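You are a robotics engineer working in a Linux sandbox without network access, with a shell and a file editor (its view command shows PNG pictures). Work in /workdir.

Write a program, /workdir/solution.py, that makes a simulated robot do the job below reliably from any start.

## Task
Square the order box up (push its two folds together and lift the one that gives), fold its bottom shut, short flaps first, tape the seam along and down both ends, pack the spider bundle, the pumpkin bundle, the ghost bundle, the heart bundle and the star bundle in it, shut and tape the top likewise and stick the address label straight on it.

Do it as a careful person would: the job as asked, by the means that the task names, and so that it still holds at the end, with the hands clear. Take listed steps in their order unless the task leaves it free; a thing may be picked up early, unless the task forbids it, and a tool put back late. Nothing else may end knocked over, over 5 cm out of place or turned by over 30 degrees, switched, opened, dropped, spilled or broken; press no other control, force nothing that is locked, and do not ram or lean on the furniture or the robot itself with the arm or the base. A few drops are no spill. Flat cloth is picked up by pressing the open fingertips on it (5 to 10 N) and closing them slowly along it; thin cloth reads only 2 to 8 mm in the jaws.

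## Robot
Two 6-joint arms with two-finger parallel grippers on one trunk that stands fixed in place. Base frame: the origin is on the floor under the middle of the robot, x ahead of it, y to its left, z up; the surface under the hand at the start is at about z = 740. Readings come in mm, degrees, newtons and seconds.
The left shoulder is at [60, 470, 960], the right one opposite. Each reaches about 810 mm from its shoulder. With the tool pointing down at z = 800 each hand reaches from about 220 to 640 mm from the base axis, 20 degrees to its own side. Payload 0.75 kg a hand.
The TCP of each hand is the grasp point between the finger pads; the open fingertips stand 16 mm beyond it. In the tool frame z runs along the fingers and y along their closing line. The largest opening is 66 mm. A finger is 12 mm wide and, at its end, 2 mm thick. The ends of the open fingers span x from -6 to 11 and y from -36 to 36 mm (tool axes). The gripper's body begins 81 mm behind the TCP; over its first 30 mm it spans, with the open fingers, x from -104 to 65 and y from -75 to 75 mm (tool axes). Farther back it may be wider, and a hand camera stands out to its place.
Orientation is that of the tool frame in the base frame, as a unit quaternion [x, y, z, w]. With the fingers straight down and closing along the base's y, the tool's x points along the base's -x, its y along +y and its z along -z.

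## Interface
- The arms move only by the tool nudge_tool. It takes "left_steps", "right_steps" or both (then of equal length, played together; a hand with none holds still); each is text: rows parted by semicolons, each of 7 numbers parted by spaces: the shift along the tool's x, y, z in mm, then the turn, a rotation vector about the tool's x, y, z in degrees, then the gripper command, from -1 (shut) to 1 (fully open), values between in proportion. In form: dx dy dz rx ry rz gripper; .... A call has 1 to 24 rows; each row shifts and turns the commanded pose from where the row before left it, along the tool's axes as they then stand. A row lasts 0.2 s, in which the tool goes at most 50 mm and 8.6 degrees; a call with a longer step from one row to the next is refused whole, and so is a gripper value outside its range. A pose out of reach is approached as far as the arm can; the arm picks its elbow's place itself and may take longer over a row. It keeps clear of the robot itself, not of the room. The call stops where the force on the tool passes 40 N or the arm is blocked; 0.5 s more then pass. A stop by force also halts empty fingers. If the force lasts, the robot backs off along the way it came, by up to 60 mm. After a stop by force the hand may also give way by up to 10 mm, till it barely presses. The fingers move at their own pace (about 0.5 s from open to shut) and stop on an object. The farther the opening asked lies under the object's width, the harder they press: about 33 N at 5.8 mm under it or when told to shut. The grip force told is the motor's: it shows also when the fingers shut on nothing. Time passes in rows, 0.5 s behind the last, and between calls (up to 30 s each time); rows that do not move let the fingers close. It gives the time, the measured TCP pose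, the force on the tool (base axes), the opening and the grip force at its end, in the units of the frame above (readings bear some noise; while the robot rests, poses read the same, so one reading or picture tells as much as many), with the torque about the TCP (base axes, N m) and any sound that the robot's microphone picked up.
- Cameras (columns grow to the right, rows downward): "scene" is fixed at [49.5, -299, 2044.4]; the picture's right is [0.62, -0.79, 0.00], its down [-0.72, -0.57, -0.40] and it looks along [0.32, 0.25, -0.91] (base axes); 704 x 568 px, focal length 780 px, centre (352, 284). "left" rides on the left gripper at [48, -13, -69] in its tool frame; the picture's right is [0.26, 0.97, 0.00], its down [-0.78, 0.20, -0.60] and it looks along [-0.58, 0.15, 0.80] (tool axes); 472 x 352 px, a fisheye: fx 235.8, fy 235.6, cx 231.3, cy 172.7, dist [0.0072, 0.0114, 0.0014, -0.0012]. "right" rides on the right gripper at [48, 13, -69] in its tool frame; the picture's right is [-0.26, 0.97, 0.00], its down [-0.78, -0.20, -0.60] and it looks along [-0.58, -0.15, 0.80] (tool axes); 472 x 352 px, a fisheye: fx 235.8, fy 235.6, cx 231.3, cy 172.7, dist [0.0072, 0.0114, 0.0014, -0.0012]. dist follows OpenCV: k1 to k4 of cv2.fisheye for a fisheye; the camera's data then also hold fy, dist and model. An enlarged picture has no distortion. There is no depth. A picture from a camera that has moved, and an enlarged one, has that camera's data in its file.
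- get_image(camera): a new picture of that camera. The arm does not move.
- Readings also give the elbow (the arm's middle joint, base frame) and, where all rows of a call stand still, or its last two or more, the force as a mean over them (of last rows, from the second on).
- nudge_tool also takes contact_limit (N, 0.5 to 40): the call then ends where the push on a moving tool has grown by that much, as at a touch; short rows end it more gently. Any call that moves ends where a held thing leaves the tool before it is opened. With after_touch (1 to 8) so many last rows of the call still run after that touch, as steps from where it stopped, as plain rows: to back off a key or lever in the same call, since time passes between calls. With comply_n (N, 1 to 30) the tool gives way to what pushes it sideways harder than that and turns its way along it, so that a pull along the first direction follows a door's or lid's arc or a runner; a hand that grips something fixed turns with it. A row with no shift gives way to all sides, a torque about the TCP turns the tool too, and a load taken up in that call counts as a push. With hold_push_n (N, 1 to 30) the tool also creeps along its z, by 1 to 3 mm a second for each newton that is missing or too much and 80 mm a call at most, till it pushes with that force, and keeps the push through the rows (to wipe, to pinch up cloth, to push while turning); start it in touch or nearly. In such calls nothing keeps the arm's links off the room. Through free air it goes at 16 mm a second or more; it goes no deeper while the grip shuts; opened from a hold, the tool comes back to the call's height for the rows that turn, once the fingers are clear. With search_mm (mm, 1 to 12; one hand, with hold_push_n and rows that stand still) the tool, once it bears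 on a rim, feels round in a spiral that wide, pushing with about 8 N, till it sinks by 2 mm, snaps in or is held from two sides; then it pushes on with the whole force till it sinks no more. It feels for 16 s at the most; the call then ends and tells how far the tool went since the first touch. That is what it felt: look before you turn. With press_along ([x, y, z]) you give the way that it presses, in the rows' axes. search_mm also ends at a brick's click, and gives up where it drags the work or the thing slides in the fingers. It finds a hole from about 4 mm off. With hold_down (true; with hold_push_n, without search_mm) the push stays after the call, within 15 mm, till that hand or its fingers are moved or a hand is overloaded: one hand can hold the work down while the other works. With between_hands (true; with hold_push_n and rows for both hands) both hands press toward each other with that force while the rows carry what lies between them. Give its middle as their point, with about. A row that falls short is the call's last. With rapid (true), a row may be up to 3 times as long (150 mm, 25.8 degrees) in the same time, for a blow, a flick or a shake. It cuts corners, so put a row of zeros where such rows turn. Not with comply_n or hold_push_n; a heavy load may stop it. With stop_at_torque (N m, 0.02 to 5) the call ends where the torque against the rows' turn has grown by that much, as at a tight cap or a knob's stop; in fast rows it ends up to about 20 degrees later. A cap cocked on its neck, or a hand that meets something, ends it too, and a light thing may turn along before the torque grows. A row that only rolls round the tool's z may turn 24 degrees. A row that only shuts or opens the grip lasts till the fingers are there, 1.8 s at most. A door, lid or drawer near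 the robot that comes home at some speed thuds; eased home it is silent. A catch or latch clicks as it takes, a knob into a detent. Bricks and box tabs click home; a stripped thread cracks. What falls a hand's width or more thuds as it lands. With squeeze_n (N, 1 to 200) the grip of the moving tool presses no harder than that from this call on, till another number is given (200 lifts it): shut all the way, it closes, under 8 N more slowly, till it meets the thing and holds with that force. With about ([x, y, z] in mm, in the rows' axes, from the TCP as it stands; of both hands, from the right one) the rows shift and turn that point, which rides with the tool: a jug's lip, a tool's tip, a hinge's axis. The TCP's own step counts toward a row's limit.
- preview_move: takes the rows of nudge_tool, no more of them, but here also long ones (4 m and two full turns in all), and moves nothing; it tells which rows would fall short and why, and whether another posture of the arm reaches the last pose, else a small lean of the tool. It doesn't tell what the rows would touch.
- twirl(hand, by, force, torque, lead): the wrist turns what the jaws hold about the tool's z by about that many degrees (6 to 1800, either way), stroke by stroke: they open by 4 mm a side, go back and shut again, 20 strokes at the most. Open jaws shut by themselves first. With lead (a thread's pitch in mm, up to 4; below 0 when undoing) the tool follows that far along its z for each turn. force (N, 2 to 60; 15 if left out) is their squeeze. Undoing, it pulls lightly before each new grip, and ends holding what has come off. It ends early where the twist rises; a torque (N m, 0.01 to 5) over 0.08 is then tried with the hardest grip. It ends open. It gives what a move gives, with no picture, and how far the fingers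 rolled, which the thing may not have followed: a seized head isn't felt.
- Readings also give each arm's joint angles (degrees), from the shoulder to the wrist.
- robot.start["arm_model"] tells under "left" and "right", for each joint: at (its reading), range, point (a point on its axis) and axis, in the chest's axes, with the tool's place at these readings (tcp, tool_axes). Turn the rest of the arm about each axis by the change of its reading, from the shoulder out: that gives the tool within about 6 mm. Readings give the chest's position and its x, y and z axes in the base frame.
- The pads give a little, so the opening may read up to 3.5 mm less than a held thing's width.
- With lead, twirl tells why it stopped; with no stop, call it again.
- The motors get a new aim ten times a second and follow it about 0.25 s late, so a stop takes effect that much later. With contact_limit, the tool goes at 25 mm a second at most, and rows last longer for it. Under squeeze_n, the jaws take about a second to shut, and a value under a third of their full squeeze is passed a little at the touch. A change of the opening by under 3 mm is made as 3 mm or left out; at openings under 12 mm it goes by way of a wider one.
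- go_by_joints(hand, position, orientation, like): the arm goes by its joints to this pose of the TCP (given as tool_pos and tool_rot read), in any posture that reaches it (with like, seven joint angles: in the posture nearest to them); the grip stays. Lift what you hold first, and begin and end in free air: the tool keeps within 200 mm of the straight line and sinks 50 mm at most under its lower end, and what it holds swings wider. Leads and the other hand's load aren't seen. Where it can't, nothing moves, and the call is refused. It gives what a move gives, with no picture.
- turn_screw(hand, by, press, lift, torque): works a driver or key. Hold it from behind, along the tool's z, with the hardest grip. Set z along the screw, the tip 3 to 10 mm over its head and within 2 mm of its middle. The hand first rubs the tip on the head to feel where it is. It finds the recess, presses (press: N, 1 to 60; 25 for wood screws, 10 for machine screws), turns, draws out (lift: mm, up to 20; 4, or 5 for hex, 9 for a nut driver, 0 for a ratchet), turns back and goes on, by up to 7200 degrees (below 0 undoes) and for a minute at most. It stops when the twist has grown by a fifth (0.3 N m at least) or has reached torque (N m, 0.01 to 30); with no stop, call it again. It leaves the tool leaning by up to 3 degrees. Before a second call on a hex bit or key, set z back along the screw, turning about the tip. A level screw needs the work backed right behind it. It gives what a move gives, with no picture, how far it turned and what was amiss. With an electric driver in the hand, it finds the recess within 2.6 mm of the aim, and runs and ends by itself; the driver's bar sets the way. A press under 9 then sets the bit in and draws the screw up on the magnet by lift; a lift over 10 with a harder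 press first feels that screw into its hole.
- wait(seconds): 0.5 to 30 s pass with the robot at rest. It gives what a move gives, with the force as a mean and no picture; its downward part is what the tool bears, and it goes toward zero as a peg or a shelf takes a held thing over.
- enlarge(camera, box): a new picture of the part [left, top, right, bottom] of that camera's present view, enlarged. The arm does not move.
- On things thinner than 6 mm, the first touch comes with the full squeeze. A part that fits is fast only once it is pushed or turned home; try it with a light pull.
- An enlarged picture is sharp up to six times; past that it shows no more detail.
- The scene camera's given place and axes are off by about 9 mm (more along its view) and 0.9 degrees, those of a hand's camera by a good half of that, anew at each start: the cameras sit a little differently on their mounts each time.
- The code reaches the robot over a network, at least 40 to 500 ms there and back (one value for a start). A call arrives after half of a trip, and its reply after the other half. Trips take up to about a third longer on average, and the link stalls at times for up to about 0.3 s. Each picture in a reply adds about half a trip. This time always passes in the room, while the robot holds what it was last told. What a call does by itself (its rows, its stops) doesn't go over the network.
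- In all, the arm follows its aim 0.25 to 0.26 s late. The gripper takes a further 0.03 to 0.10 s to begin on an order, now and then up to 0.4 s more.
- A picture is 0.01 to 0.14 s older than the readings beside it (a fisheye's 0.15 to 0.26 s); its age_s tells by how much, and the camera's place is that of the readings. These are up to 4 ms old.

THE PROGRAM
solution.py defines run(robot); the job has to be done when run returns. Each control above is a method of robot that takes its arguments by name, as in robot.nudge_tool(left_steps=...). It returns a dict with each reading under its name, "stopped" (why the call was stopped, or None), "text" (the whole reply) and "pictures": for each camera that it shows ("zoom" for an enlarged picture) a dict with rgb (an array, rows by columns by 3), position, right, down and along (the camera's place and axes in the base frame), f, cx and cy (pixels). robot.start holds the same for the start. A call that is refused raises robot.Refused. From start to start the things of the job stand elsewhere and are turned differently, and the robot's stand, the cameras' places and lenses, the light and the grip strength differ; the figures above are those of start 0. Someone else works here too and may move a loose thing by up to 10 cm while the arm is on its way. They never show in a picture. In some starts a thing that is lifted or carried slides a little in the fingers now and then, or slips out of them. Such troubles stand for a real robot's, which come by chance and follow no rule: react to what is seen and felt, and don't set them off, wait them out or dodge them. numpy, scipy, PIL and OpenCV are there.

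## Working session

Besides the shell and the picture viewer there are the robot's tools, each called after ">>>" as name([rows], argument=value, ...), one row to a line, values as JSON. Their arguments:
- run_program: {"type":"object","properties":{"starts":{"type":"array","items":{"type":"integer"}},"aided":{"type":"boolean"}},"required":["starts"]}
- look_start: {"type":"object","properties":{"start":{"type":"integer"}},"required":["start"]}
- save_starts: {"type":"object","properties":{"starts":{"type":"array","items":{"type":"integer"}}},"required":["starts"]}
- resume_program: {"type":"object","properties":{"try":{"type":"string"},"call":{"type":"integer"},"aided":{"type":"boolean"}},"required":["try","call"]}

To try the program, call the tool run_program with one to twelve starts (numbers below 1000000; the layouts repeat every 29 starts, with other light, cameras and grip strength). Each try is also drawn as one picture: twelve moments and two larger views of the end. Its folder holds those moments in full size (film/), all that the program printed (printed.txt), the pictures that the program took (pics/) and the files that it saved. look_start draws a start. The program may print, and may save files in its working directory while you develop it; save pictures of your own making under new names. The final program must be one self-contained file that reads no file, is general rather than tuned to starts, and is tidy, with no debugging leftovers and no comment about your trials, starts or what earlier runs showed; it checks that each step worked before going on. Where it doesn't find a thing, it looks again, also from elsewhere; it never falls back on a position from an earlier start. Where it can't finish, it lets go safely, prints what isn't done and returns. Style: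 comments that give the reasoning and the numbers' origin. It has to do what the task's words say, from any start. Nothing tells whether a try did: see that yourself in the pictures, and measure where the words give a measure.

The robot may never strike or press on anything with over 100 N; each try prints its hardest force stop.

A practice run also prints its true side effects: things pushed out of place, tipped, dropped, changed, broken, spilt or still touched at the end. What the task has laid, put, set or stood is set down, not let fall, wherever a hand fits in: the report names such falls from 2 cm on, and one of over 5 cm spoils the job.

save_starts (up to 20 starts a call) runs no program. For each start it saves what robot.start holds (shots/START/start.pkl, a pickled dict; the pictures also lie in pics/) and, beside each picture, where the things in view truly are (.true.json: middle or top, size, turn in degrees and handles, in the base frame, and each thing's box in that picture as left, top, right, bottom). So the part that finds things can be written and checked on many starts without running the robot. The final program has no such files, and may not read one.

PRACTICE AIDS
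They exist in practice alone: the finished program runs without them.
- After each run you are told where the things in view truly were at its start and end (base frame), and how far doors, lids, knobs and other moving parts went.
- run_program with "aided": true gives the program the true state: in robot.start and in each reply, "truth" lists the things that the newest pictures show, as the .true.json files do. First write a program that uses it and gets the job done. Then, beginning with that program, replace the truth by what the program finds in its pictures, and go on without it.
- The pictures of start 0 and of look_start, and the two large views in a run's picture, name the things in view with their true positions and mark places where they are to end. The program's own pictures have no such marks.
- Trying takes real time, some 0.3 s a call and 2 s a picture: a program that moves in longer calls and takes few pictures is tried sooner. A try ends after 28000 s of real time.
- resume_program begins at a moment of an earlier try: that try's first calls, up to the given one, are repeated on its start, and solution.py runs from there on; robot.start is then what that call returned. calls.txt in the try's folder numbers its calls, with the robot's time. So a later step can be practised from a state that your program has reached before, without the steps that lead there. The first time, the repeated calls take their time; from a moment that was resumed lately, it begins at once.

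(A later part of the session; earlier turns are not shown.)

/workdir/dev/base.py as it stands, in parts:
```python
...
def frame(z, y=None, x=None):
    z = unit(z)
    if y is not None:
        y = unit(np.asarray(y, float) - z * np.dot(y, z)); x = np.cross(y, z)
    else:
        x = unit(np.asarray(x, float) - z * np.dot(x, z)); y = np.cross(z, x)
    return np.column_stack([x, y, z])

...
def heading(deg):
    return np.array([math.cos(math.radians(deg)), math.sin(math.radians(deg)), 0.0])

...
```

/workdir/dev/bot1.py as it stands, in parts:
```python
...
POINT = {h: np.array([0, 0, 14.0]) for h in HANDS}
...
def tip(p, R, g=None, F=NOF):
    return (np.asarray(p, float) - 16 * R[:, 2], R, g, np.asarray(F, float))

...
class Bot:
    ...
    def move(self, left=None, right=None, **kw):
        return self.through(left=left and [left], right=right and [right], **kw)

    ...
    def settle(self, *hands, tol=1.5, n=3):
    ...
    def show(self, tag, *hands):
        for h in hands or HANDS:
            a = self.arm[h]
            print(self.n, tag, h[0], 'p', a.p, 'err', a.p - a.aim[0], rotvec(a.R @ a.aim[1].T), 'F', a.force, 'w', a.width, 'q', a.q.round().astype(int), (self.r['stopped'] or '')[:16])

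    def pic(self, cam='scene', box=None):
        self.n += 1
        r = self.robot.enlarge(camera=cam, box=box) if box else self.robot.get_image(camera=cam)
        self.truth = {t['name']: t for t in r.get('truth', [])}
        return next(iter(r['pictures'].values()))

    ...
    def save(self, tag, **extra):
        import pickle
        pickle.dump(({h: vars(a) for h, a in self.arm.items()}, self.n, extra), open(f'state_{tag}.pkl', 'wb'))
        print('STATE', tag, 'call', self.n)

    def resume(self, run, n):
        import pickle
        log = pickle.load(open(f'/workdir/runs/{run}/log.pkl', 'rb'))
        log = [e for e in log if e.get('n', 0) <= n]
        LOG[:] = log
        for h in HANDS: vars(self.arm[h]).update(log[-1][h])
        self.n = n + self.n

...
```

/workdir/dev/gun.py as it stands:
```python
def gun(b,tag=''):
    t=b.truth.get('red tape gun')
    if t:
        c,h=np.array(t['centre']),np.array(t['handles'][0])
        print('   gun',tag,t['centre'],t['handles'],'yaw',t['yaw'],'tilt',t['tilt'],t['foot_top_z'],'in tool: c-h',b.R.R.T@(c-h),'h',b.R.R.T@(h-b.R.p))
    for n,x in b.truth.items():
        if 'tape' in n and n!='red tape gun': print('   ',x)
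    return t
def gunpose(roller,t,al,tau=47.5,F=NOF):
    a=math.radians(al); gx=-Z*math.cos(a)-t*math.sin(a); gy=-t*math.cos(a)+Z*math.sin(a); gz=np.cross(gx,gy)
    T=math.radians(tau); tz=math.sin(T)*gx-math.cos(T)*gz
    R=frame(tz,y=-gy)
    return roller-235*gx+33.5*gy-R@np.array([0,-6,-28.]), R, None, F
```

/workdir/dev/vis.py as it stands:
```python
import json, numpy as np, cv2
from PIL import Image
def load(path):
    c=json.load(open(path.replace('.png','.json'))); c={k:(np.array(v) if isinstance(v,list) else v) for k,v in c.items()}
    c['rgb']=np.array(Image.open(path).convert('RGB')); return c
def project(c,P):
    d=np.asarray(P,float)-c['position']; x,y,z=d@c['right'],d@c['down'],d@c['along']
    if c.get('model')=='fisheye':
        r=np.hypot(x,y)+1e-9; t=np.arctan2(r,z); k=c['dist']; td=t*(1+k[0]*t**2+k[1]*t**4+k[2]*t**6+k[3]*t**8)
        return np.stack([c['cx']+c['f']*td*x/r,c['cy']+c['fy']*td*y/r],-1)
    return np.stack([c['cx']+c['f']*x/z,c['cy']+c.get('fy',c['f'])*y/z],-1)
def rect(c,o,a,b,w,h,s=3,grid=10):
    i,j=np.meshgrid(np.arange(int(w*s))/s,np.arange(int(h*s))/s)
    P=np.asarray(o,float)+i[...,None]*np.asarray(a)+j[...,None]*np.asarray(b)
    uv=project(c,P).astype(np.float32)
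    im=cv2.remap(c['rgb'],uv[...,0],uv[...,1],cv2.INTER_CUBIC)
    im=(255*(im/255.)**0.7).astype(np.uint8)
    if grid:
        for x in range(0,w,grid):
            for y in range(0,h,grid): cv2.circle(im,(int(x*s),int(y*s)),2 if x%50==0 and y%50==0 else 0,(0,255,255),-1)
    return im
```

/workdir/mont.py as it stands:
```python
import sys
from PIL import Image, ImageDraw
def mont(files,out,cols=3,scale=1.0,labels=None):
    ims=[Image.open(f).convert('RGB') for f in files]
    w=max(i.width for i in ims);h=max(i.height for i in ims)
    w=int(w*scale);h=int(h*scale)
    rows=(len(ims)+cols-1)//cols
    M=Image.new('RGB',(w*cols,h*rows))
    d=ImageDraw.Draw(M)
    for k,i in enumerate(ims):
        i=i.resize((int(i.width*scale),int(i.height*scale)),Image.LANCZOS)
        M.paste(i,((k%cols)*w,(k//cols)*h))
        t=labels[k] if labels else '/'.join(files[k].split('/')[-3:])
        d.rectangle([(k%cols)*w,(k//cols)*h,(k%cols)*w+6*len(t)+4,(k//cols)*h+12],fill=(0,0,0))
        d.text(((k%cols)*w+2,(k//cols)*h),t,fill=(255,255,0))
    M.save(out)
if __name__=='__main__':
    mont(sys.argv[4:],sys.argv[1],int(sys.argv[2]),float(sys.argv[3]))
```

>>> resume_program(try="016_start2", call=57, aided=true)

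```text
start 2: the program ran to its end; ended at 95 s after 14 calls; force stops 0; side effects: order carton left is still touched; order carton left bottom is still touched; tape gun is still touched; picture: runs/017_start2/film.png
truly, at the start (base frame, mm): order box middle [449.0, -92.0, 742.0], turned -102.0 degrees; spider bundle middle [346.0, 327.0, 769.0], turned 8.0 degrees; order box inside top [410.0, -84.0, 818.0], turned -102.0 degrees; pumpkin bundle middle [311.0, 230.0, 769.0], turned 8.0 degrees; ghost bundle middle [404.0, 242.0, 769.0], turned 8.0 degrees; heart bundle middle [323.0, 136.0, 769.0], turned 8.0 degrees; star bundle middle [417.0, 148.0, 769.0], turned 8.0 degrees; address label middle [649.0, -312.0, 815.0], turned -86.0 degrees; order picking board middle [358.0, 233.0, 747.0], turned 8.0 degrees; order box front bottom flap middle [367.0, -75.0, 742.0], turned to 0.0 degrees (shut 90.0, open 0.0); order box left bottom flap middle [377.0, -42.0, 748.0], turned to 0.0 degrees (shut 90.0, open 0.0); order box back bottom flap middle [336.0, -222.0, 751.0], turned to 0.0 degrees (shut 90.0, open 0.0); order box left wall middle [456.0, -58.0, 748.0], turned to 2.0 degrees (shut 90.0, open 0.0); dust cap middle [535.0, 360.0, 760.0], turned -90.0 degrees; order box back wall middle [418.0, -239.0, 751.0], turned to 178.0 degrees (shut 90.0, open 0.0); spacer ring middle [535.0, 430.0, 764.0], turned -90.0 degrees
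truly, at the end (base frame, mm): order box middle [444.0, -65.0, 742.0], turned -105.0 degrees; spider bundle middle [346.0, 327.0, 769.0], turned 8.0 degrees; order box inside top [406.0, -54.0, 818.0], turned -105.0 degrees; pumpkin bundle middle [311.0, 230.0, 769.0], turned 8.0 degrees; ghost bundle middle [404.0, 242.0, 769.0], turned 8.0 degrees; heart bundle middle [323.0, 136.0, 769.0], turned 8.0 degrees; star bundle middle [417.0, 148.0, 769.0], turned 8.0 degrees; address label middle [649.0, -312.0, 815.0], turned -86.0 degrees; order box left wall middle [453.0, -31.0, 748.0], turned to 2.0 degrees (shut 90.0, open 0.0); order box left bottom flap middle [376.0, -10.0, 748.0], turned to 0.2 degrees (shut 90.0, open 0.0); order box front bottom flap middle [363.0, -42.0, 742.0], turned to 0.0 degrees (shut 90.0, open 0.0); red tape gun middle [398.0, -48.0, 938.0], turned -30.0 degrees; order box left top flap middle [530.0, -52.0, 748.0], turned to 0.0 degrees (shut 90.0, open 0.0); order box front top flap middle [525.0, -87.0, 742.0], turned to 0.1 degrees (shut 90.0, open 0.0); order box back wall middle [404.0, -209.0, 751.0], turned to 178.0 degrees (shut 90.0, open 0.0); order box back bottom flap middle [323.0, -187.0, 751.0], turned to 0.4 degrees (shut 90.0, open 0.0)
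truly, parts that move: order box front bottom flap turns from 90 (shut) to 0 (open) degrees: 0 at the start, 0 to 0.1 on the way, 0 at the end; order box left bottom flap turns from 90 (shut) to 0 (open) degrees: 0 at the start, 0 to 0.3 on the way, 0.2 at the end; order box back bottom flap turns from 90 (shut) to 0 (open) degrees: 0 at the start, 0 to 0.4 on the way, 0.4 at the end; order box left wall turns from 90 (shut) to 0 (open) degrees: 2 at the start, 2 to 2 on the way, 2 at the end; order box back wall turns from 90 (shut) to 0 (open) degrees: 178 at the start, 178 to 178 on the way, 178 at the end; order box left top flap turns from 90 (shut) to 0 (open) degrees: 0 at the start, 0 to 0 on the way, 0 at the end; order box front top flap turns from 90 (shut) to 0 (open) degrees: 0 at the start, 0 to 0.1 on the way, 0.1 at the end
61 above r p [482.1 -46.8 999.4] err [0.7 0.2 1.3] [-0.1 -0.2  0.3] F [-5.1 -3.5 -5.2] w 21.6 q [ 38  25  76  30  44 -59] 
     T [ 9.  0. -7.]
   gun  [508.0, -69.0, 937.0] [[480.0, -64.0, 1027.0]] yaw -6.0 tilt 91 [777.0, 1097.0] in tool: c-h [ 62.2 -15.3  69.3] h [ -5.5  -5.4 -31.7]
63 press r p [475.6 -50.  970.4] err [-5.8 -3.  -7.7] [-0.4  1.7  0.2] F [ 6.4  4.2 20.7] w 21.6 q [ 38  26  80  33  41 -62] 
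     T [-9. 10. 10.]
   gun  [498.0, -74.0, 908.0] [[474.0, -66.0, 1000.0]] yaw -29.0 tilt 88 [749.0, 1067.0] in tool: c-h [ 65.  -14.7  68.3] h [ -7.5  -5.  -32.5]
65 40 r p [436.  -44.8 971.1] err [-6.3 -6.2 -7. ] [-1.   1.8  0.4] F [ 6.3  2.4 12.8] w 21.6 q [ 42  21  88  32  38 -59] 
     T [-11.   5.   6.]
   gun  [459.0, -70.0, 908.0] [[434.0, -61.0, 1000.0]] yaw -38.0 tilt 87 [749.0, 1068.0] in tool: c-h [ 65.  -15.7  68.6] h [ -6.5  -4.5 -32.2]
67 100 r p [376.3 -34.  972.1] err [-7.3 -7.8 -6. ] [-1.4  1.8  0.3] F [ 4.8  3.5 12.7] w 21.6 q [ 49  15  97  28  32 -51] 
     T [0. 2. 4.]
   gun  [399.0, -60.0, 909.0] [[375.0, -50.0, 1000.0]] yaw -43.0 tilt 87 [749.0, 1069.0] in tool: c-h [ 64.8 -15.   67.4] h [ -5.9  -5.1 -31.2]
69 lift r p [ 373.9  -23.  1001.5] err [ 0.1  1.1 -6.6] [-0.1  0.9 -0.1] F [ 0.8 -0.3 -5.7] w 21.6 q [ 50  14  93  24  34 -46] 
     T [15.  4. -4.]
   gun  [398.0, -48.0, 938.0] [[372.0, -39.0, 1029.0]] yaw -31.0 tilt 88 [778.0, 1098.0] in tool: c-h [ 65.4 -15.8  67.1] h [ -6.3  -4.9 -30.9]
```

```bash
cd /workdir && python3 mont.py v/a.png 3 1.0 $(ls runs/017_start2/pics/0*.png)
```

```text
(no output)
```

View /workdir/v/a.png

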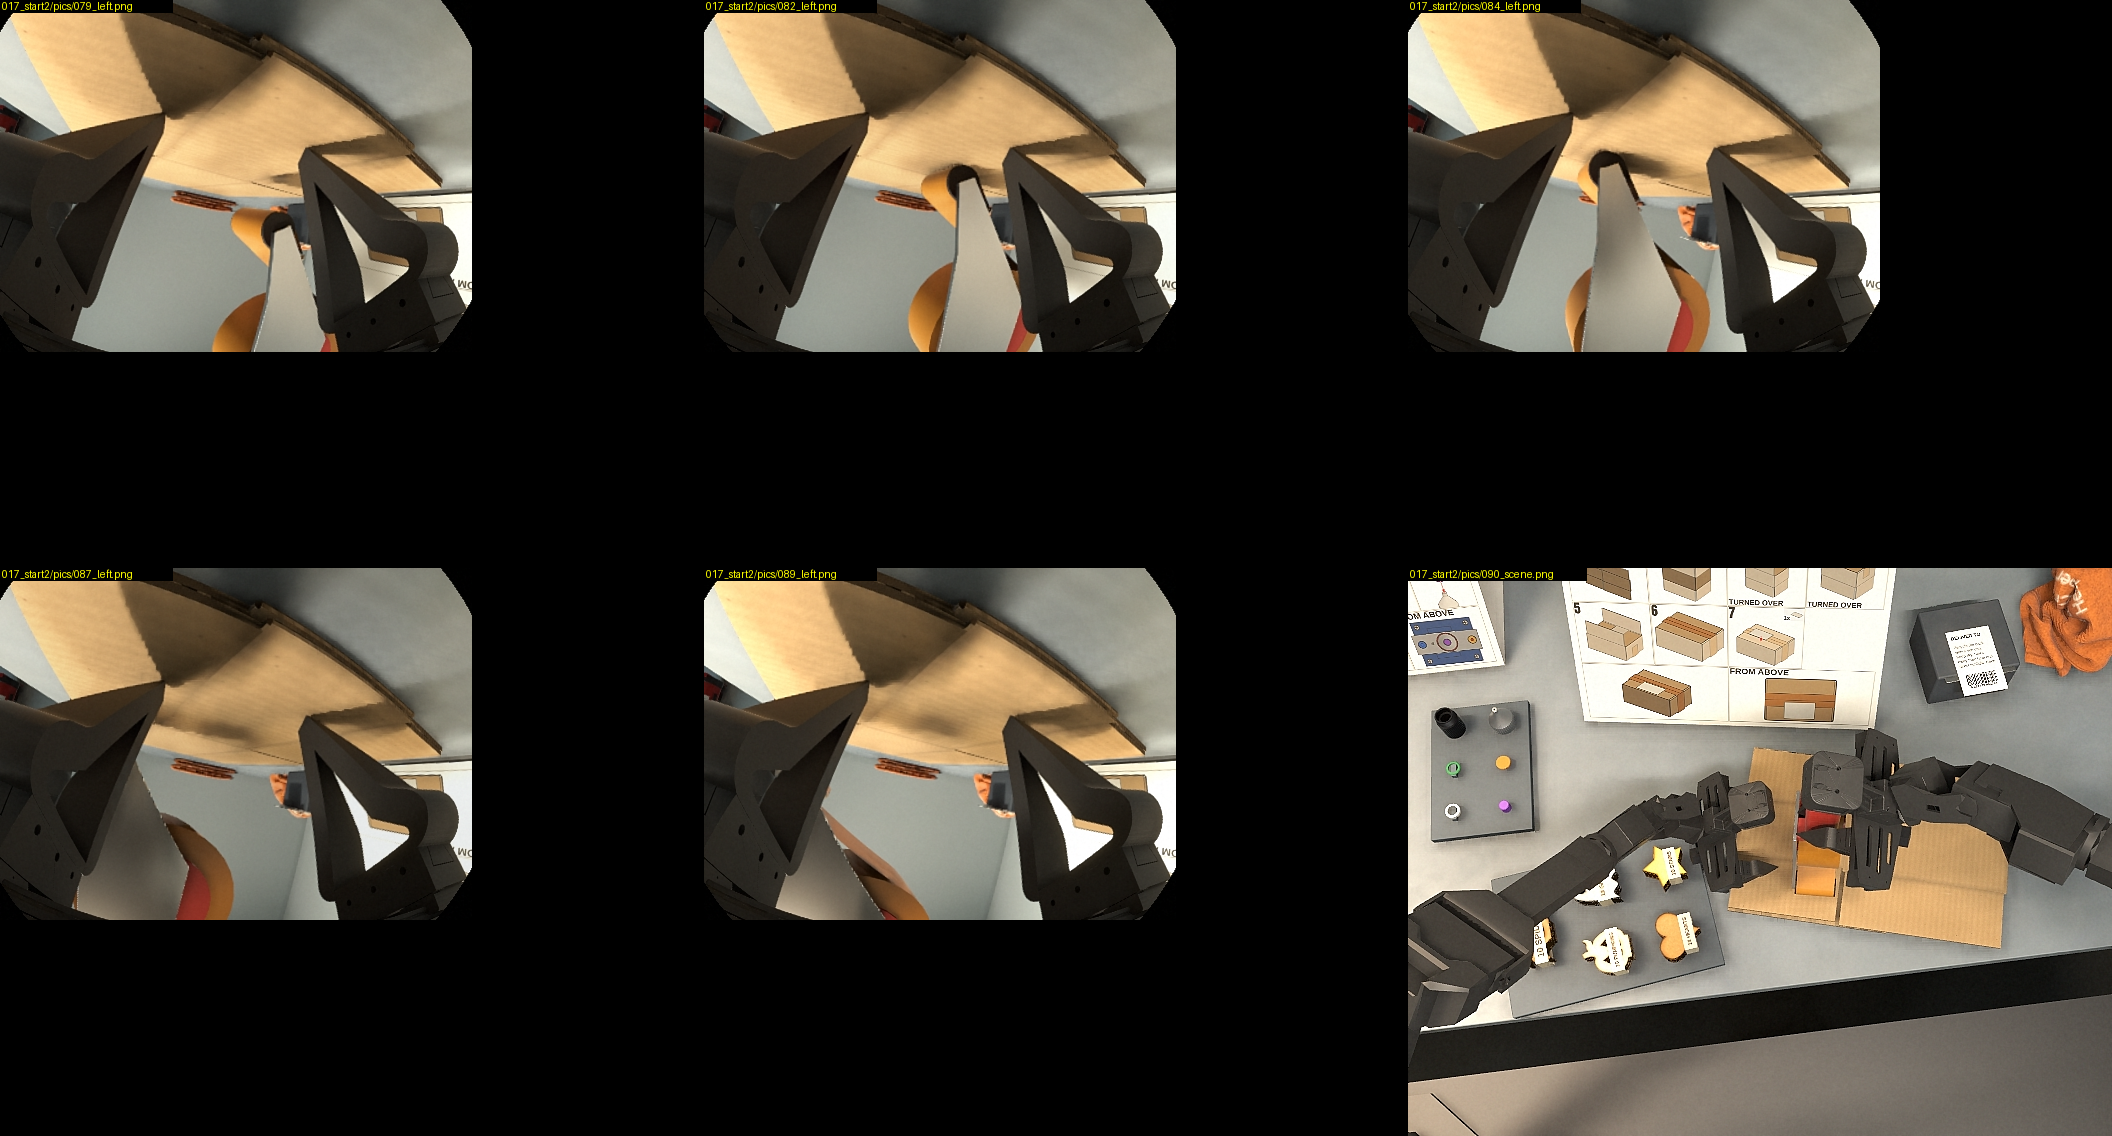

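```bash
cd /workdir && cat > dev/g2.py <<'EOF'
def main(robot):
    b=Bot(robot); b.resume('016_start2',57)
    POINT['right']=np.array([159,27,145.])
    t=heading(168)
    RL=frame([0.0,-1,-1.0],x=-Z)
    b.move(left=tip([440,-45,800],RL)); b.move(left=tip([450,30,790],RL))
    s=np.array([490,-69,750+12.0])
    def look(tag):
        b.show(tag,'right'); print('     T',b.R.torque*100); b.pic('left'); gun(b)
    for al,F in ((70,7),(-25,10)):
        b.move(right=gunpose(s+30*Z,t,al)); b.settle('right')
        b.move(right=gunpose(s-3*Z,t,al,F=-F*Z),free=False,hold=5); look('press')
        b.move(right=gunpose(s-3*Z+70*t,t,al,F=-F*Z),step=8,free=False); look('70')
        b.move(right=gunpose(s+75*t+30*Z,t,al),step=8,free=False); look('lift')
    b.pic('scene')
EOF
cat dev/base.py dev/bot1.py dev/gun.py dev/g2.py > solution.py
```

```text
(no output)
```

>>> resume_program(try="016_start2", call=57, aided=true)

```text
start 2: the program crashed; ended at 92 s after 11 calls; force stops 0; side effects: tape gun is still touched; picture: runs/018_start2/film.png
truly, at the start (base frame, mm): order box middle [449.0, -92.0, 742.0], turned -102.0 degrees; spider bundle middle [346.0, 327.0, 769.0], turned 8.0 degrees; order box inside top [410.0, -84.0, 818.0], turned -102.0 degrees; pumpkin bundle middle [311.0, 230.0, 769.0], turned 8.0 degrees; ghost bundle middle [404.0, 242.0, 769.0], turned 8.0 degrees; heart bundle middle [323.0, 136.0, 769.0], turned 8.0 degrees; star bundle middle [417.0, 148.0, 769.0], turned 8.0 degrees; address label middle [649.0, -312.0, 815.0], turned -86.0 degrees; order picking board middle [358.0, 233.0, 747.0], turned 8.0 degrees; order box front bottom flap middle [367.0, -75.0, 742.0], turned to 0.0 degrees (shut 90.0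, open 0.0); order box left bottom flap middle [377.0, -42.0, 748.0], turned to 0.0 degrees (shut 90.0, open 0.0); order box back bottom flap middle [336.0, -222.0, 751.0], turned to 0.0 degrees (shut 90.0, open 0.0); order box left wall middle [456.0, -58.0, 748.0], turned to 2.0 degrees (shut 90.0, open 0.0); dust cap middle [535.0, 360.0, 760.0], turned -90.0 degrees; order box back wall middle [418.0, -239.0, 751.0], turned to 178.0 degrees (shut 90.0, open 0.0); spacer ring middle [535.0, 430.0, 764.0], turned -90.0 degrees
truly, at the end (base frame, mm): order box middle [444.0, -89.0, 742.0], turned -103.0 degrees; spider bundle middle [346.0, 327.0, 769.0], turned 8.0 degrees; order box inside top [406.0, -80.0, 818.0], turned -103.0 degrees; pumpkin bundle middle [311.0, 230.0, 769.0], turned 8.0 degrees; ghost bundle middle [404.0, 242.0, 769.0], turned 8.0 degrees; heart bundle middle [323.0, 136.0, 769.0], turned 8.0 degrees; star bundle middle [417.0, 148.0, 769.0], turned 8.0 degrees; address label middle [649.0, -312.0, 815.0], turned -86.0 degrees; red tape gun middle [371.0, -51.0, 848.0], turned -15.0 degrees; order box left wall middle [452.0, -54.0, 748.0], turned to 2.0 degrees (shut 90.0, open 0.0); order box left bottom flap middle [374.0, -37.0, 748.0], turned to 0.3 degrees (shut 90.0, open 0.0); order box front bottom flap middle [363.0, -70.0, 742.0], turned to 0.0 degrees (shut 90.0, open 0.0); order box left top flap middle [530.0, -72.0, 748.0], turned to 0.3 degrees (shut 90.0, open 0.0); order box front top flap middle [526.0, -107.0, 742.0], turned to 0.0 degrees (shut 90.0, open 0.0); order picking board middle [358.0, 233.0, 747.0], turned 8.0 degrees; order box back bottom flap middle [330.0, -217.0, 751.0], turned to 0.4 degrees (shut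 90.0, open 0.0)
truly, parts that move: order box front bottom flap turns from 90 (shut) to 0 (open) degrees: 0 at the start, 0 to 0.1 on the way, 0 at the end; order box left bottom flap turns from 90 (shut) to 0 (open) degrees: 0 at the start, 0 to 0.3 on the way, 0.3 at the end; order box back bottom flap turns from 90 (shut) to 0 (open) degrees: 0 at the start, 0 to 0.4 on the way, 0.4 at the end; order box left wall turns from 90 (shut) to 0 (open) degrees: 2 at the start, 2 to 2 on the way, 2 at the end; order box back wall turns from 90 (shut) to 0 (open) degrees: 178 at the start, 178 to 178 on the way, 178 at the end; order box left top flap turns from 90 (shut) to 0 (open) degrees: 0 at the start, 0 to 0.3 on the way, 0.3 at the end; order box front top flap turns from 90 (shut) to 0 (open) degrees: 0 at the start, 0 to 0.1 on the way, 0 at the end
63 press r p [302.7 -10.2 849.4] err [-3.4  0.4 -8.8] [0.5 3.  0.6] F [-1.1 -2.3  4.1] w 22.8 q [  77   35  117 -126   54   82] 
     T [-23. -76.  -5.]
   gun  [378.0, -52.0, 849.0] [[287.0, -28.0, 857.0]] yaw -15.0 tilt 88 [747.0, 951.0] in tool: c-h [ 64.6 -29.4  62.3] h [  5.8  -2.3 -24.1]
   !! right hand out of reach, approached as far as the arm can: row 2 (row 2: the arm would meet the robot's body; short by 8.0 mm and 0.0 degrees)
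65 70 r p [296.2  -9.2 848.5] err [ 58.6 -13.2  -9.7] [-0.   2.8  0.4] F [ 1.3 -2.5  3.7] w 22.8 q [  78   35  116 -124   55   81] 
     T [-20. -94.  20.]
   gun  [372.0, -51.0, 848.0] [[280.0, -27.0, 856.0]] yaw -15.0 tilt 87 [747.0, 950.0] in tool: c-h [ 64.9 -29.3  63.5] h [  5.8  -2.  -24.5]
   !! right hand out of reach, approached as far as the arm can: row 1 (row 1: the arm would meet the robot's body; short by 17.0 mm and 1.0 degrees)
67 lift r p [296.   -9.2 848.5] err [ 63.3 -14.2 -42.7] [-0.1  2.7  0.3] F [ 1.  -1.5  3.4] w 22.8 q [  78   35  116 -124   55   81] 
     T [  -8. -100.   17.]
   gun  [371.0, -51.0, 848.0] [[280.0, -27.0, 856.0]] yaw -15.0 tilt 87 [747.0, 950.0] in tool: c-h [ 64.4 -28.8  62.8] h [  5.9  -2.1 -24.3]
Traceback (most recent call last):
  File "solution.py", line 294, in run
    main(robot)
    ~~~~^^^^^^^
  File "solution.py", line 326, in main
    b.move(right=gunpose(s+30*Z,t,al)); b.settle('right')
    ~~~~~~^^^^^^^^^^^^^^^^^^^^^^^^^^^^
  File "solution.py", line 157, in move
    return self.through(left=left and [left], right=right and [right], **kw)
           ~~~~~~~~~~~~^^^^^^^^^^^^^^^^^^^^^^^^^^^^^^^^^^^^^^^^^^^^^^^^^^^^^
  File "solution.py", line 175, in through
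    r = self.play(paths, **kw)
  File "solution.py", line 189, in play
    q1 = a.solve(p, R, q)
  File "solution.py", line 131, in solve
    raise Unreachable(f'{self.name} hand cannot reach {np.round(p)}')
<run_path>.Unreachable: right hand cannot reach [582. -69. 969.]
```

```bash
cd /workdir && python3 mont.py v/a.png 4 1.0 $(ls runs/018_start2/pics/0*.png)
```

```text
(no output)
```

View /workdir/v/a.png

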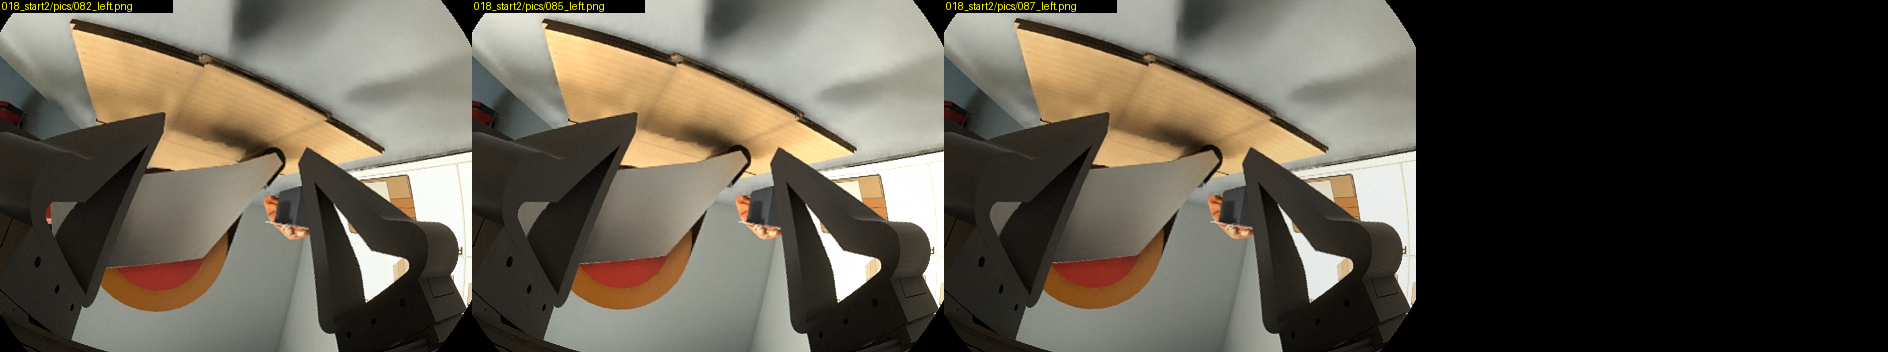

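```bash
cd /workdir && cat > dev/g2.py <<'EOF'
def main(robot):
    b=Bot(robot); b.resume('016_start2',57)
    POINT['right']=np.array([159,27,145.])
    t=heading(150)
    s=np.array([510,-270,751+12.0])
    def look(tag):
        b.show(tag,'right'); print('     T',b.R.torque*100); b.pic('left',[100,60,330,290]); gun(b)
    b.move(right=gunpose(s+60*Z+60*t,t,20))
    for al,F,s in ((75,5,s),(-25,10,np.array([430,-220,763.]))):
        b.move(right=gunpose(s+30*Z,t,al)); b.settle('right')
        b.move(right=gunpose(s-3*Z,t,al,F=-F*Z),free=False,hold=5); look('press')
        b.move(right=gunpose(s-3*Z+70*t,t,al,F=-F*Z),step=8,free=False); look('70')
        b.move(right=gunpose(s+75*t+30*Z,t,al),step=8,free=False); look('lift')
    b.pic('scene')
EOF
cat dev/base.py dev/bot1.py dev/gun.py dev/g2.py > solution.py
```

```text
(no output)
```

>>> resume_program(try="016_start2", call=57, aided=true)

```text
start 2: the program ran to its end; ended at 107 s after 21 calls; force stops 0; side effects: order carton left is still touched; order carton left bottom is still touched; tape gun is still touched; picture: runs/019_start2/film.png
truly, at the start (base frame, mm): order box middle [449.0, -92.0, 742.0], turned -102.0 degrees; spider bundle middle [346.0, 327.0, 769.0], turned 8.0 degrees; order box inside top [410.0, -84.0, 818.0], turned -102.0 degrees; pumpkin bundle middle [311.0, 230.0, 769.0], turned 8.0 degrees; ghost bundle middle [404.0, 242.0, 769.0], turned 8.0 degrees; heart bundle middle [323.0, 136.0, 769.0], turned 8.0 degrees; star bundle middle [417.0, 148.0, 769.0], turned 8.0 degrees; address label middle [649.0, -312.0, 815.0], turned -86.0 degrees; order picking board middle [358.0, 233.0, 747.0], turned 8.0 degrees; order box front bottom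 flap middle [367.0, -75.0, 742.0], turned to 0.0 degrees (shut 90.0, open 0.0); order box left bottom flap middle [377.0, -42.0, 748.0], turned to 0.0 degrees (shut 90.0, open 0.0); order box back bottom flap middle [336.0, -222.0, 751.0], turned to 0.0 degrees (shut 90.0, open 0.0); order box left wall middle [456.0, -58.0, 748.0], turned to 2.0 degrees (shut 90.0, open 0.0); dust cap middle [535.0, 360.0, 760.0], turned -90.0 degrees; order box back wall middle [418.0, -239.0, 751.0], turned to 178.0 degrees (shut 90.0, open 0.0); spacer ring middle [535.0, 430.0, 764.0], turned -90.0 degrees
truly, at the end (base frame, mm): order box middle [449.0, -96.0, 742.0], turned -103.0 degrees; spider bundle middle [346.0, 327.0, 769.0], turned 8.0 degrees; order box inside top [410.0, -87.0, 818.0], turned -103.0 degrees; pumpkin bundle middle [311.0, 230.0, 769.0], turned 8.0 degrees; ghost bundle middle [404.0, 242.0, 769.0], turned 8.0 degrees; heart bundle middle [323.0, 136.0, 769.0], turned 8.0 degrees; star bundle middle [417.0, 148.0, 769.0], turned 8.0 degrees; address label middle [649.0, -312.0, 815.0], turned -86.0 degrees; order box left wall middle [456.0, -62.0, 748.0], turned to 2.0 degrees (shut 90.0, open 0.0); order box left bottom flap middle [378.0, -44.0, 748.0], turned to 0.2 degrees (shut 90.0, open 0.0); order box front bottom flap middle [367.0, -78.0, 742.0], turned to 0.1 degrees (shut 90.0, open 0.0); red tape gun middle [480.0, -245.0, 924.0], turned 153.0 degrees; order box left top flap middle [535.0, -79.0, 748.0], turned to 0.0 degrees (shut 90.0, open 0.0); order box front top flap middle [531.0, -114.0, 742.0], turned to 0.0 degrees (shut 90.0, open 0.0); order box back wall middle [416.0, -242.0, 751.0], turned to 178.0 degrees (shut 90.0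, open 0.0); order box back bottom flap middle [334.0, -224.0, 751.0], turned to 0.4 degrees (shut 90.0, open 0.0)
truly, parts that move: order box front bottom flap turns from 90 (shut) to 0 (open) degrees: 0 at the start, 0 to 0.1 on the way, 0.1 at the end; order box left bottom flap turns from 90 (shut) to 0 (open) degrees: 0 at the start, 0 to 0.2 on the way, 0.2 at the end; order box back bottom flap turns from 90 (shut) to 0 (open) degrees: 0 at the start, 0 to 0.4 on the way, 0.4 at the end; order box left wall turns from 90 (shut) to 0 (open) degrees: 2 at the start, 2 to 2 on the way, 2 at the end; order box back wall turns from 90 (shut) to 0 (open) degrees: 178 at the start, 178 to 178 on the way, 178 at the end; order box left top flap turns from 90 (shut) to 0 (open) degrees: 0 at the start, 0 to 0 on the way, 0 at the end; order box front top flap turns from 90 (shut) to 0 (open) degrees: 0 at the start, 0 to 0 on the way, 0 at the end; order box back top flap turns from 90 (shut) to 0 (open) degrees: 0.5 at the start, 0.5 to 0.5 on the way, 0.5 at the end
62 press r p [ 346.6 -151.4  836.3] err [ 0.3  2.3 -5.7] [0.9 1.6 0.2] F [-1.6 -1.7  4.1] w 22.0 q [  70   35  132 -121   71   90] 
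     T [-37. -44.  -6.]
   gun  [406.0, -214.0, 842.0] [[326.0, -162.0, 844.0]] yaw -33.0 tilt 89 [749.0, 934.0] in tool: c-h [ 66.  -25.8  64. ] h [  4.7  -3.7 -23.7]
   !! right hand out of reach, approached as far as the arm can: row 2 (row 2: the arm would meet the robot's body; short by 7.0 mm and 0.0 degrees)
64 70 r p [ 339.5 -147.9  835.9] err [ 53.8 -29.2  -6.1] [ 1.   1.8 -0.1] F [ 0.4 -3.4  2.3] w 22.0 q [  72   35  132 -118   71   90] 
     T [-26. -49.   6.]
   gun  [399.0, -210.0, 841.0] [[319.0, -159.0, 843.0]] yaw -33.0 tilt 89 [750.0, 933.0] in tool: c-h [ 64.5 -25.8  64.6] h [  5.4  -3.2 -23.5]
66 lift r p [ 335.9 -147.9  870. ] err [ 54.5 -31.7  -5. ] [-0.4  0.5 -0.2] F [ 1.7  2.2 -9.4] w 21.6 q [  73   29  133 -116   70   83] 
     T [26. 22.  3.]
   gun  [397.0, -210.0, 873.0] [[316.0, -160.0, 879.0]] yaw -32.0 tilt 89 [774.0, 972.0] in tool: c-h [ 64.9 -19.2  67.2] h [  6.4  -5.6 -23.5]
72 press r p [ 557.  -261.6  947.7] err [17.5 -0.2  5. ] [-1.5 -6.   2. ] F [1.7 1.7 3.5] w 21.6 q [   8   29   82 -128  -64  111] 
     T [14. 42.  5.]
   gun  [555.0, -277.0, 882.0] [[567.0, -283.0, 976.0]] yaw 156.0 tilt 90 [717.0, 1048.0] in tool: c-h [ 65.1 -18.   66.7] h [-12.6  -8.4 -33.6]
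74 70 r p [ 492.1 -242.2  948.7] err [ 13.2 -15.8   6. ] [-2.1 -7.1  1.7] F [ 6.3  0.7 -2. ] w 21.6 q [  12   18  100 -125  -56  106] 
     T [10. 26. 12.]
   gun  [490.0, -258.0, 883.0] [[503.0, -263.0, 977.0]] yaw 157.0 tilt 90 [717.0, 1048.0] in tool: c-h [ 66.5 -15.5  66. ] h [-13.3  -9.7 -32.9]
76 lift r p [ 485.7 -233.2  988.9] err [11.2 -9.3 13.2] [ 0.1 -4.3  0.3] F [ 1.2 -0.1 -7. ] w 21.6 q [  12   15   97 -126  -60  115] 
     T [  2. -14.  -8.]
   gun  [480.0, -245.0, 924.0] [[497.0, -255.0, 1017.0]] yaw 153.0 tilt 91 [758.0, 1090.0] in tool: c-h [ 65.8 -15.4  66.9] h [-14.   -8.8 -33.4]
```

```bash
cd /workdir && python3 mont.py v/a.png 4 0.8 $(ls runs/019_start2/pics/0*.png)
```

```text
(no output)
```

View /workdir/v/a.png

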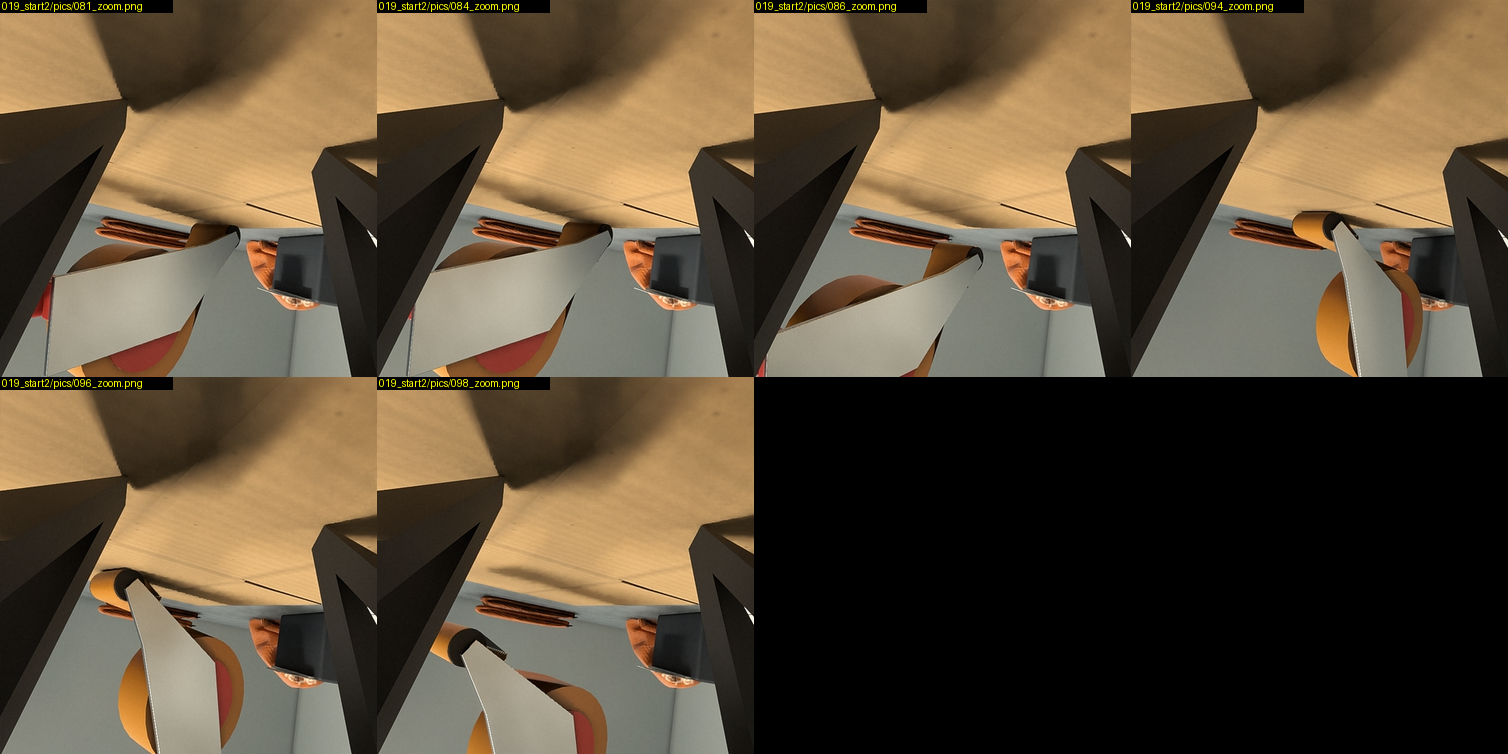

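```bash
cd /workdir
cat > dev/top.py <<'EOF'
import sys; sys.path.insert(0,'dev')
from vis import *
ims=[]
for s in map(int,sys.argv[1:]):
    c=load(f'shots/{s}/pics/000_scene.png')
    im=rect(c,[850,500,740],[0,-1,0],[-1,0,0],1250,750,0.42,0)
    for x in range(200,900,100):
        for y in range(-700,501,100): cv2.circle(im,(int((500-y)*.42),int((850-x)*.42)),3 if (x,y)==(400,-100) else 1,(255,0,0) if (x,y)==(400,-100) else (0,0,255),-1)
    cv2.putText(im,str(s),(5,20),0,0.7,(255,255,0),2)
    ims.append(im)
while len(ims)%4: ims.append(ims[0]*0)
Image.fromarray(np.vstack([np.hstack(ims[i:i+4]) for i in range(0,len(ims),4)])).save('v/a.png')
EOF
python3 dev/top.py $(seq 0 15); cp v/a.png v/b.png; python3 dev/top.py $(seq 16 28)
```

```text
(no output)
```

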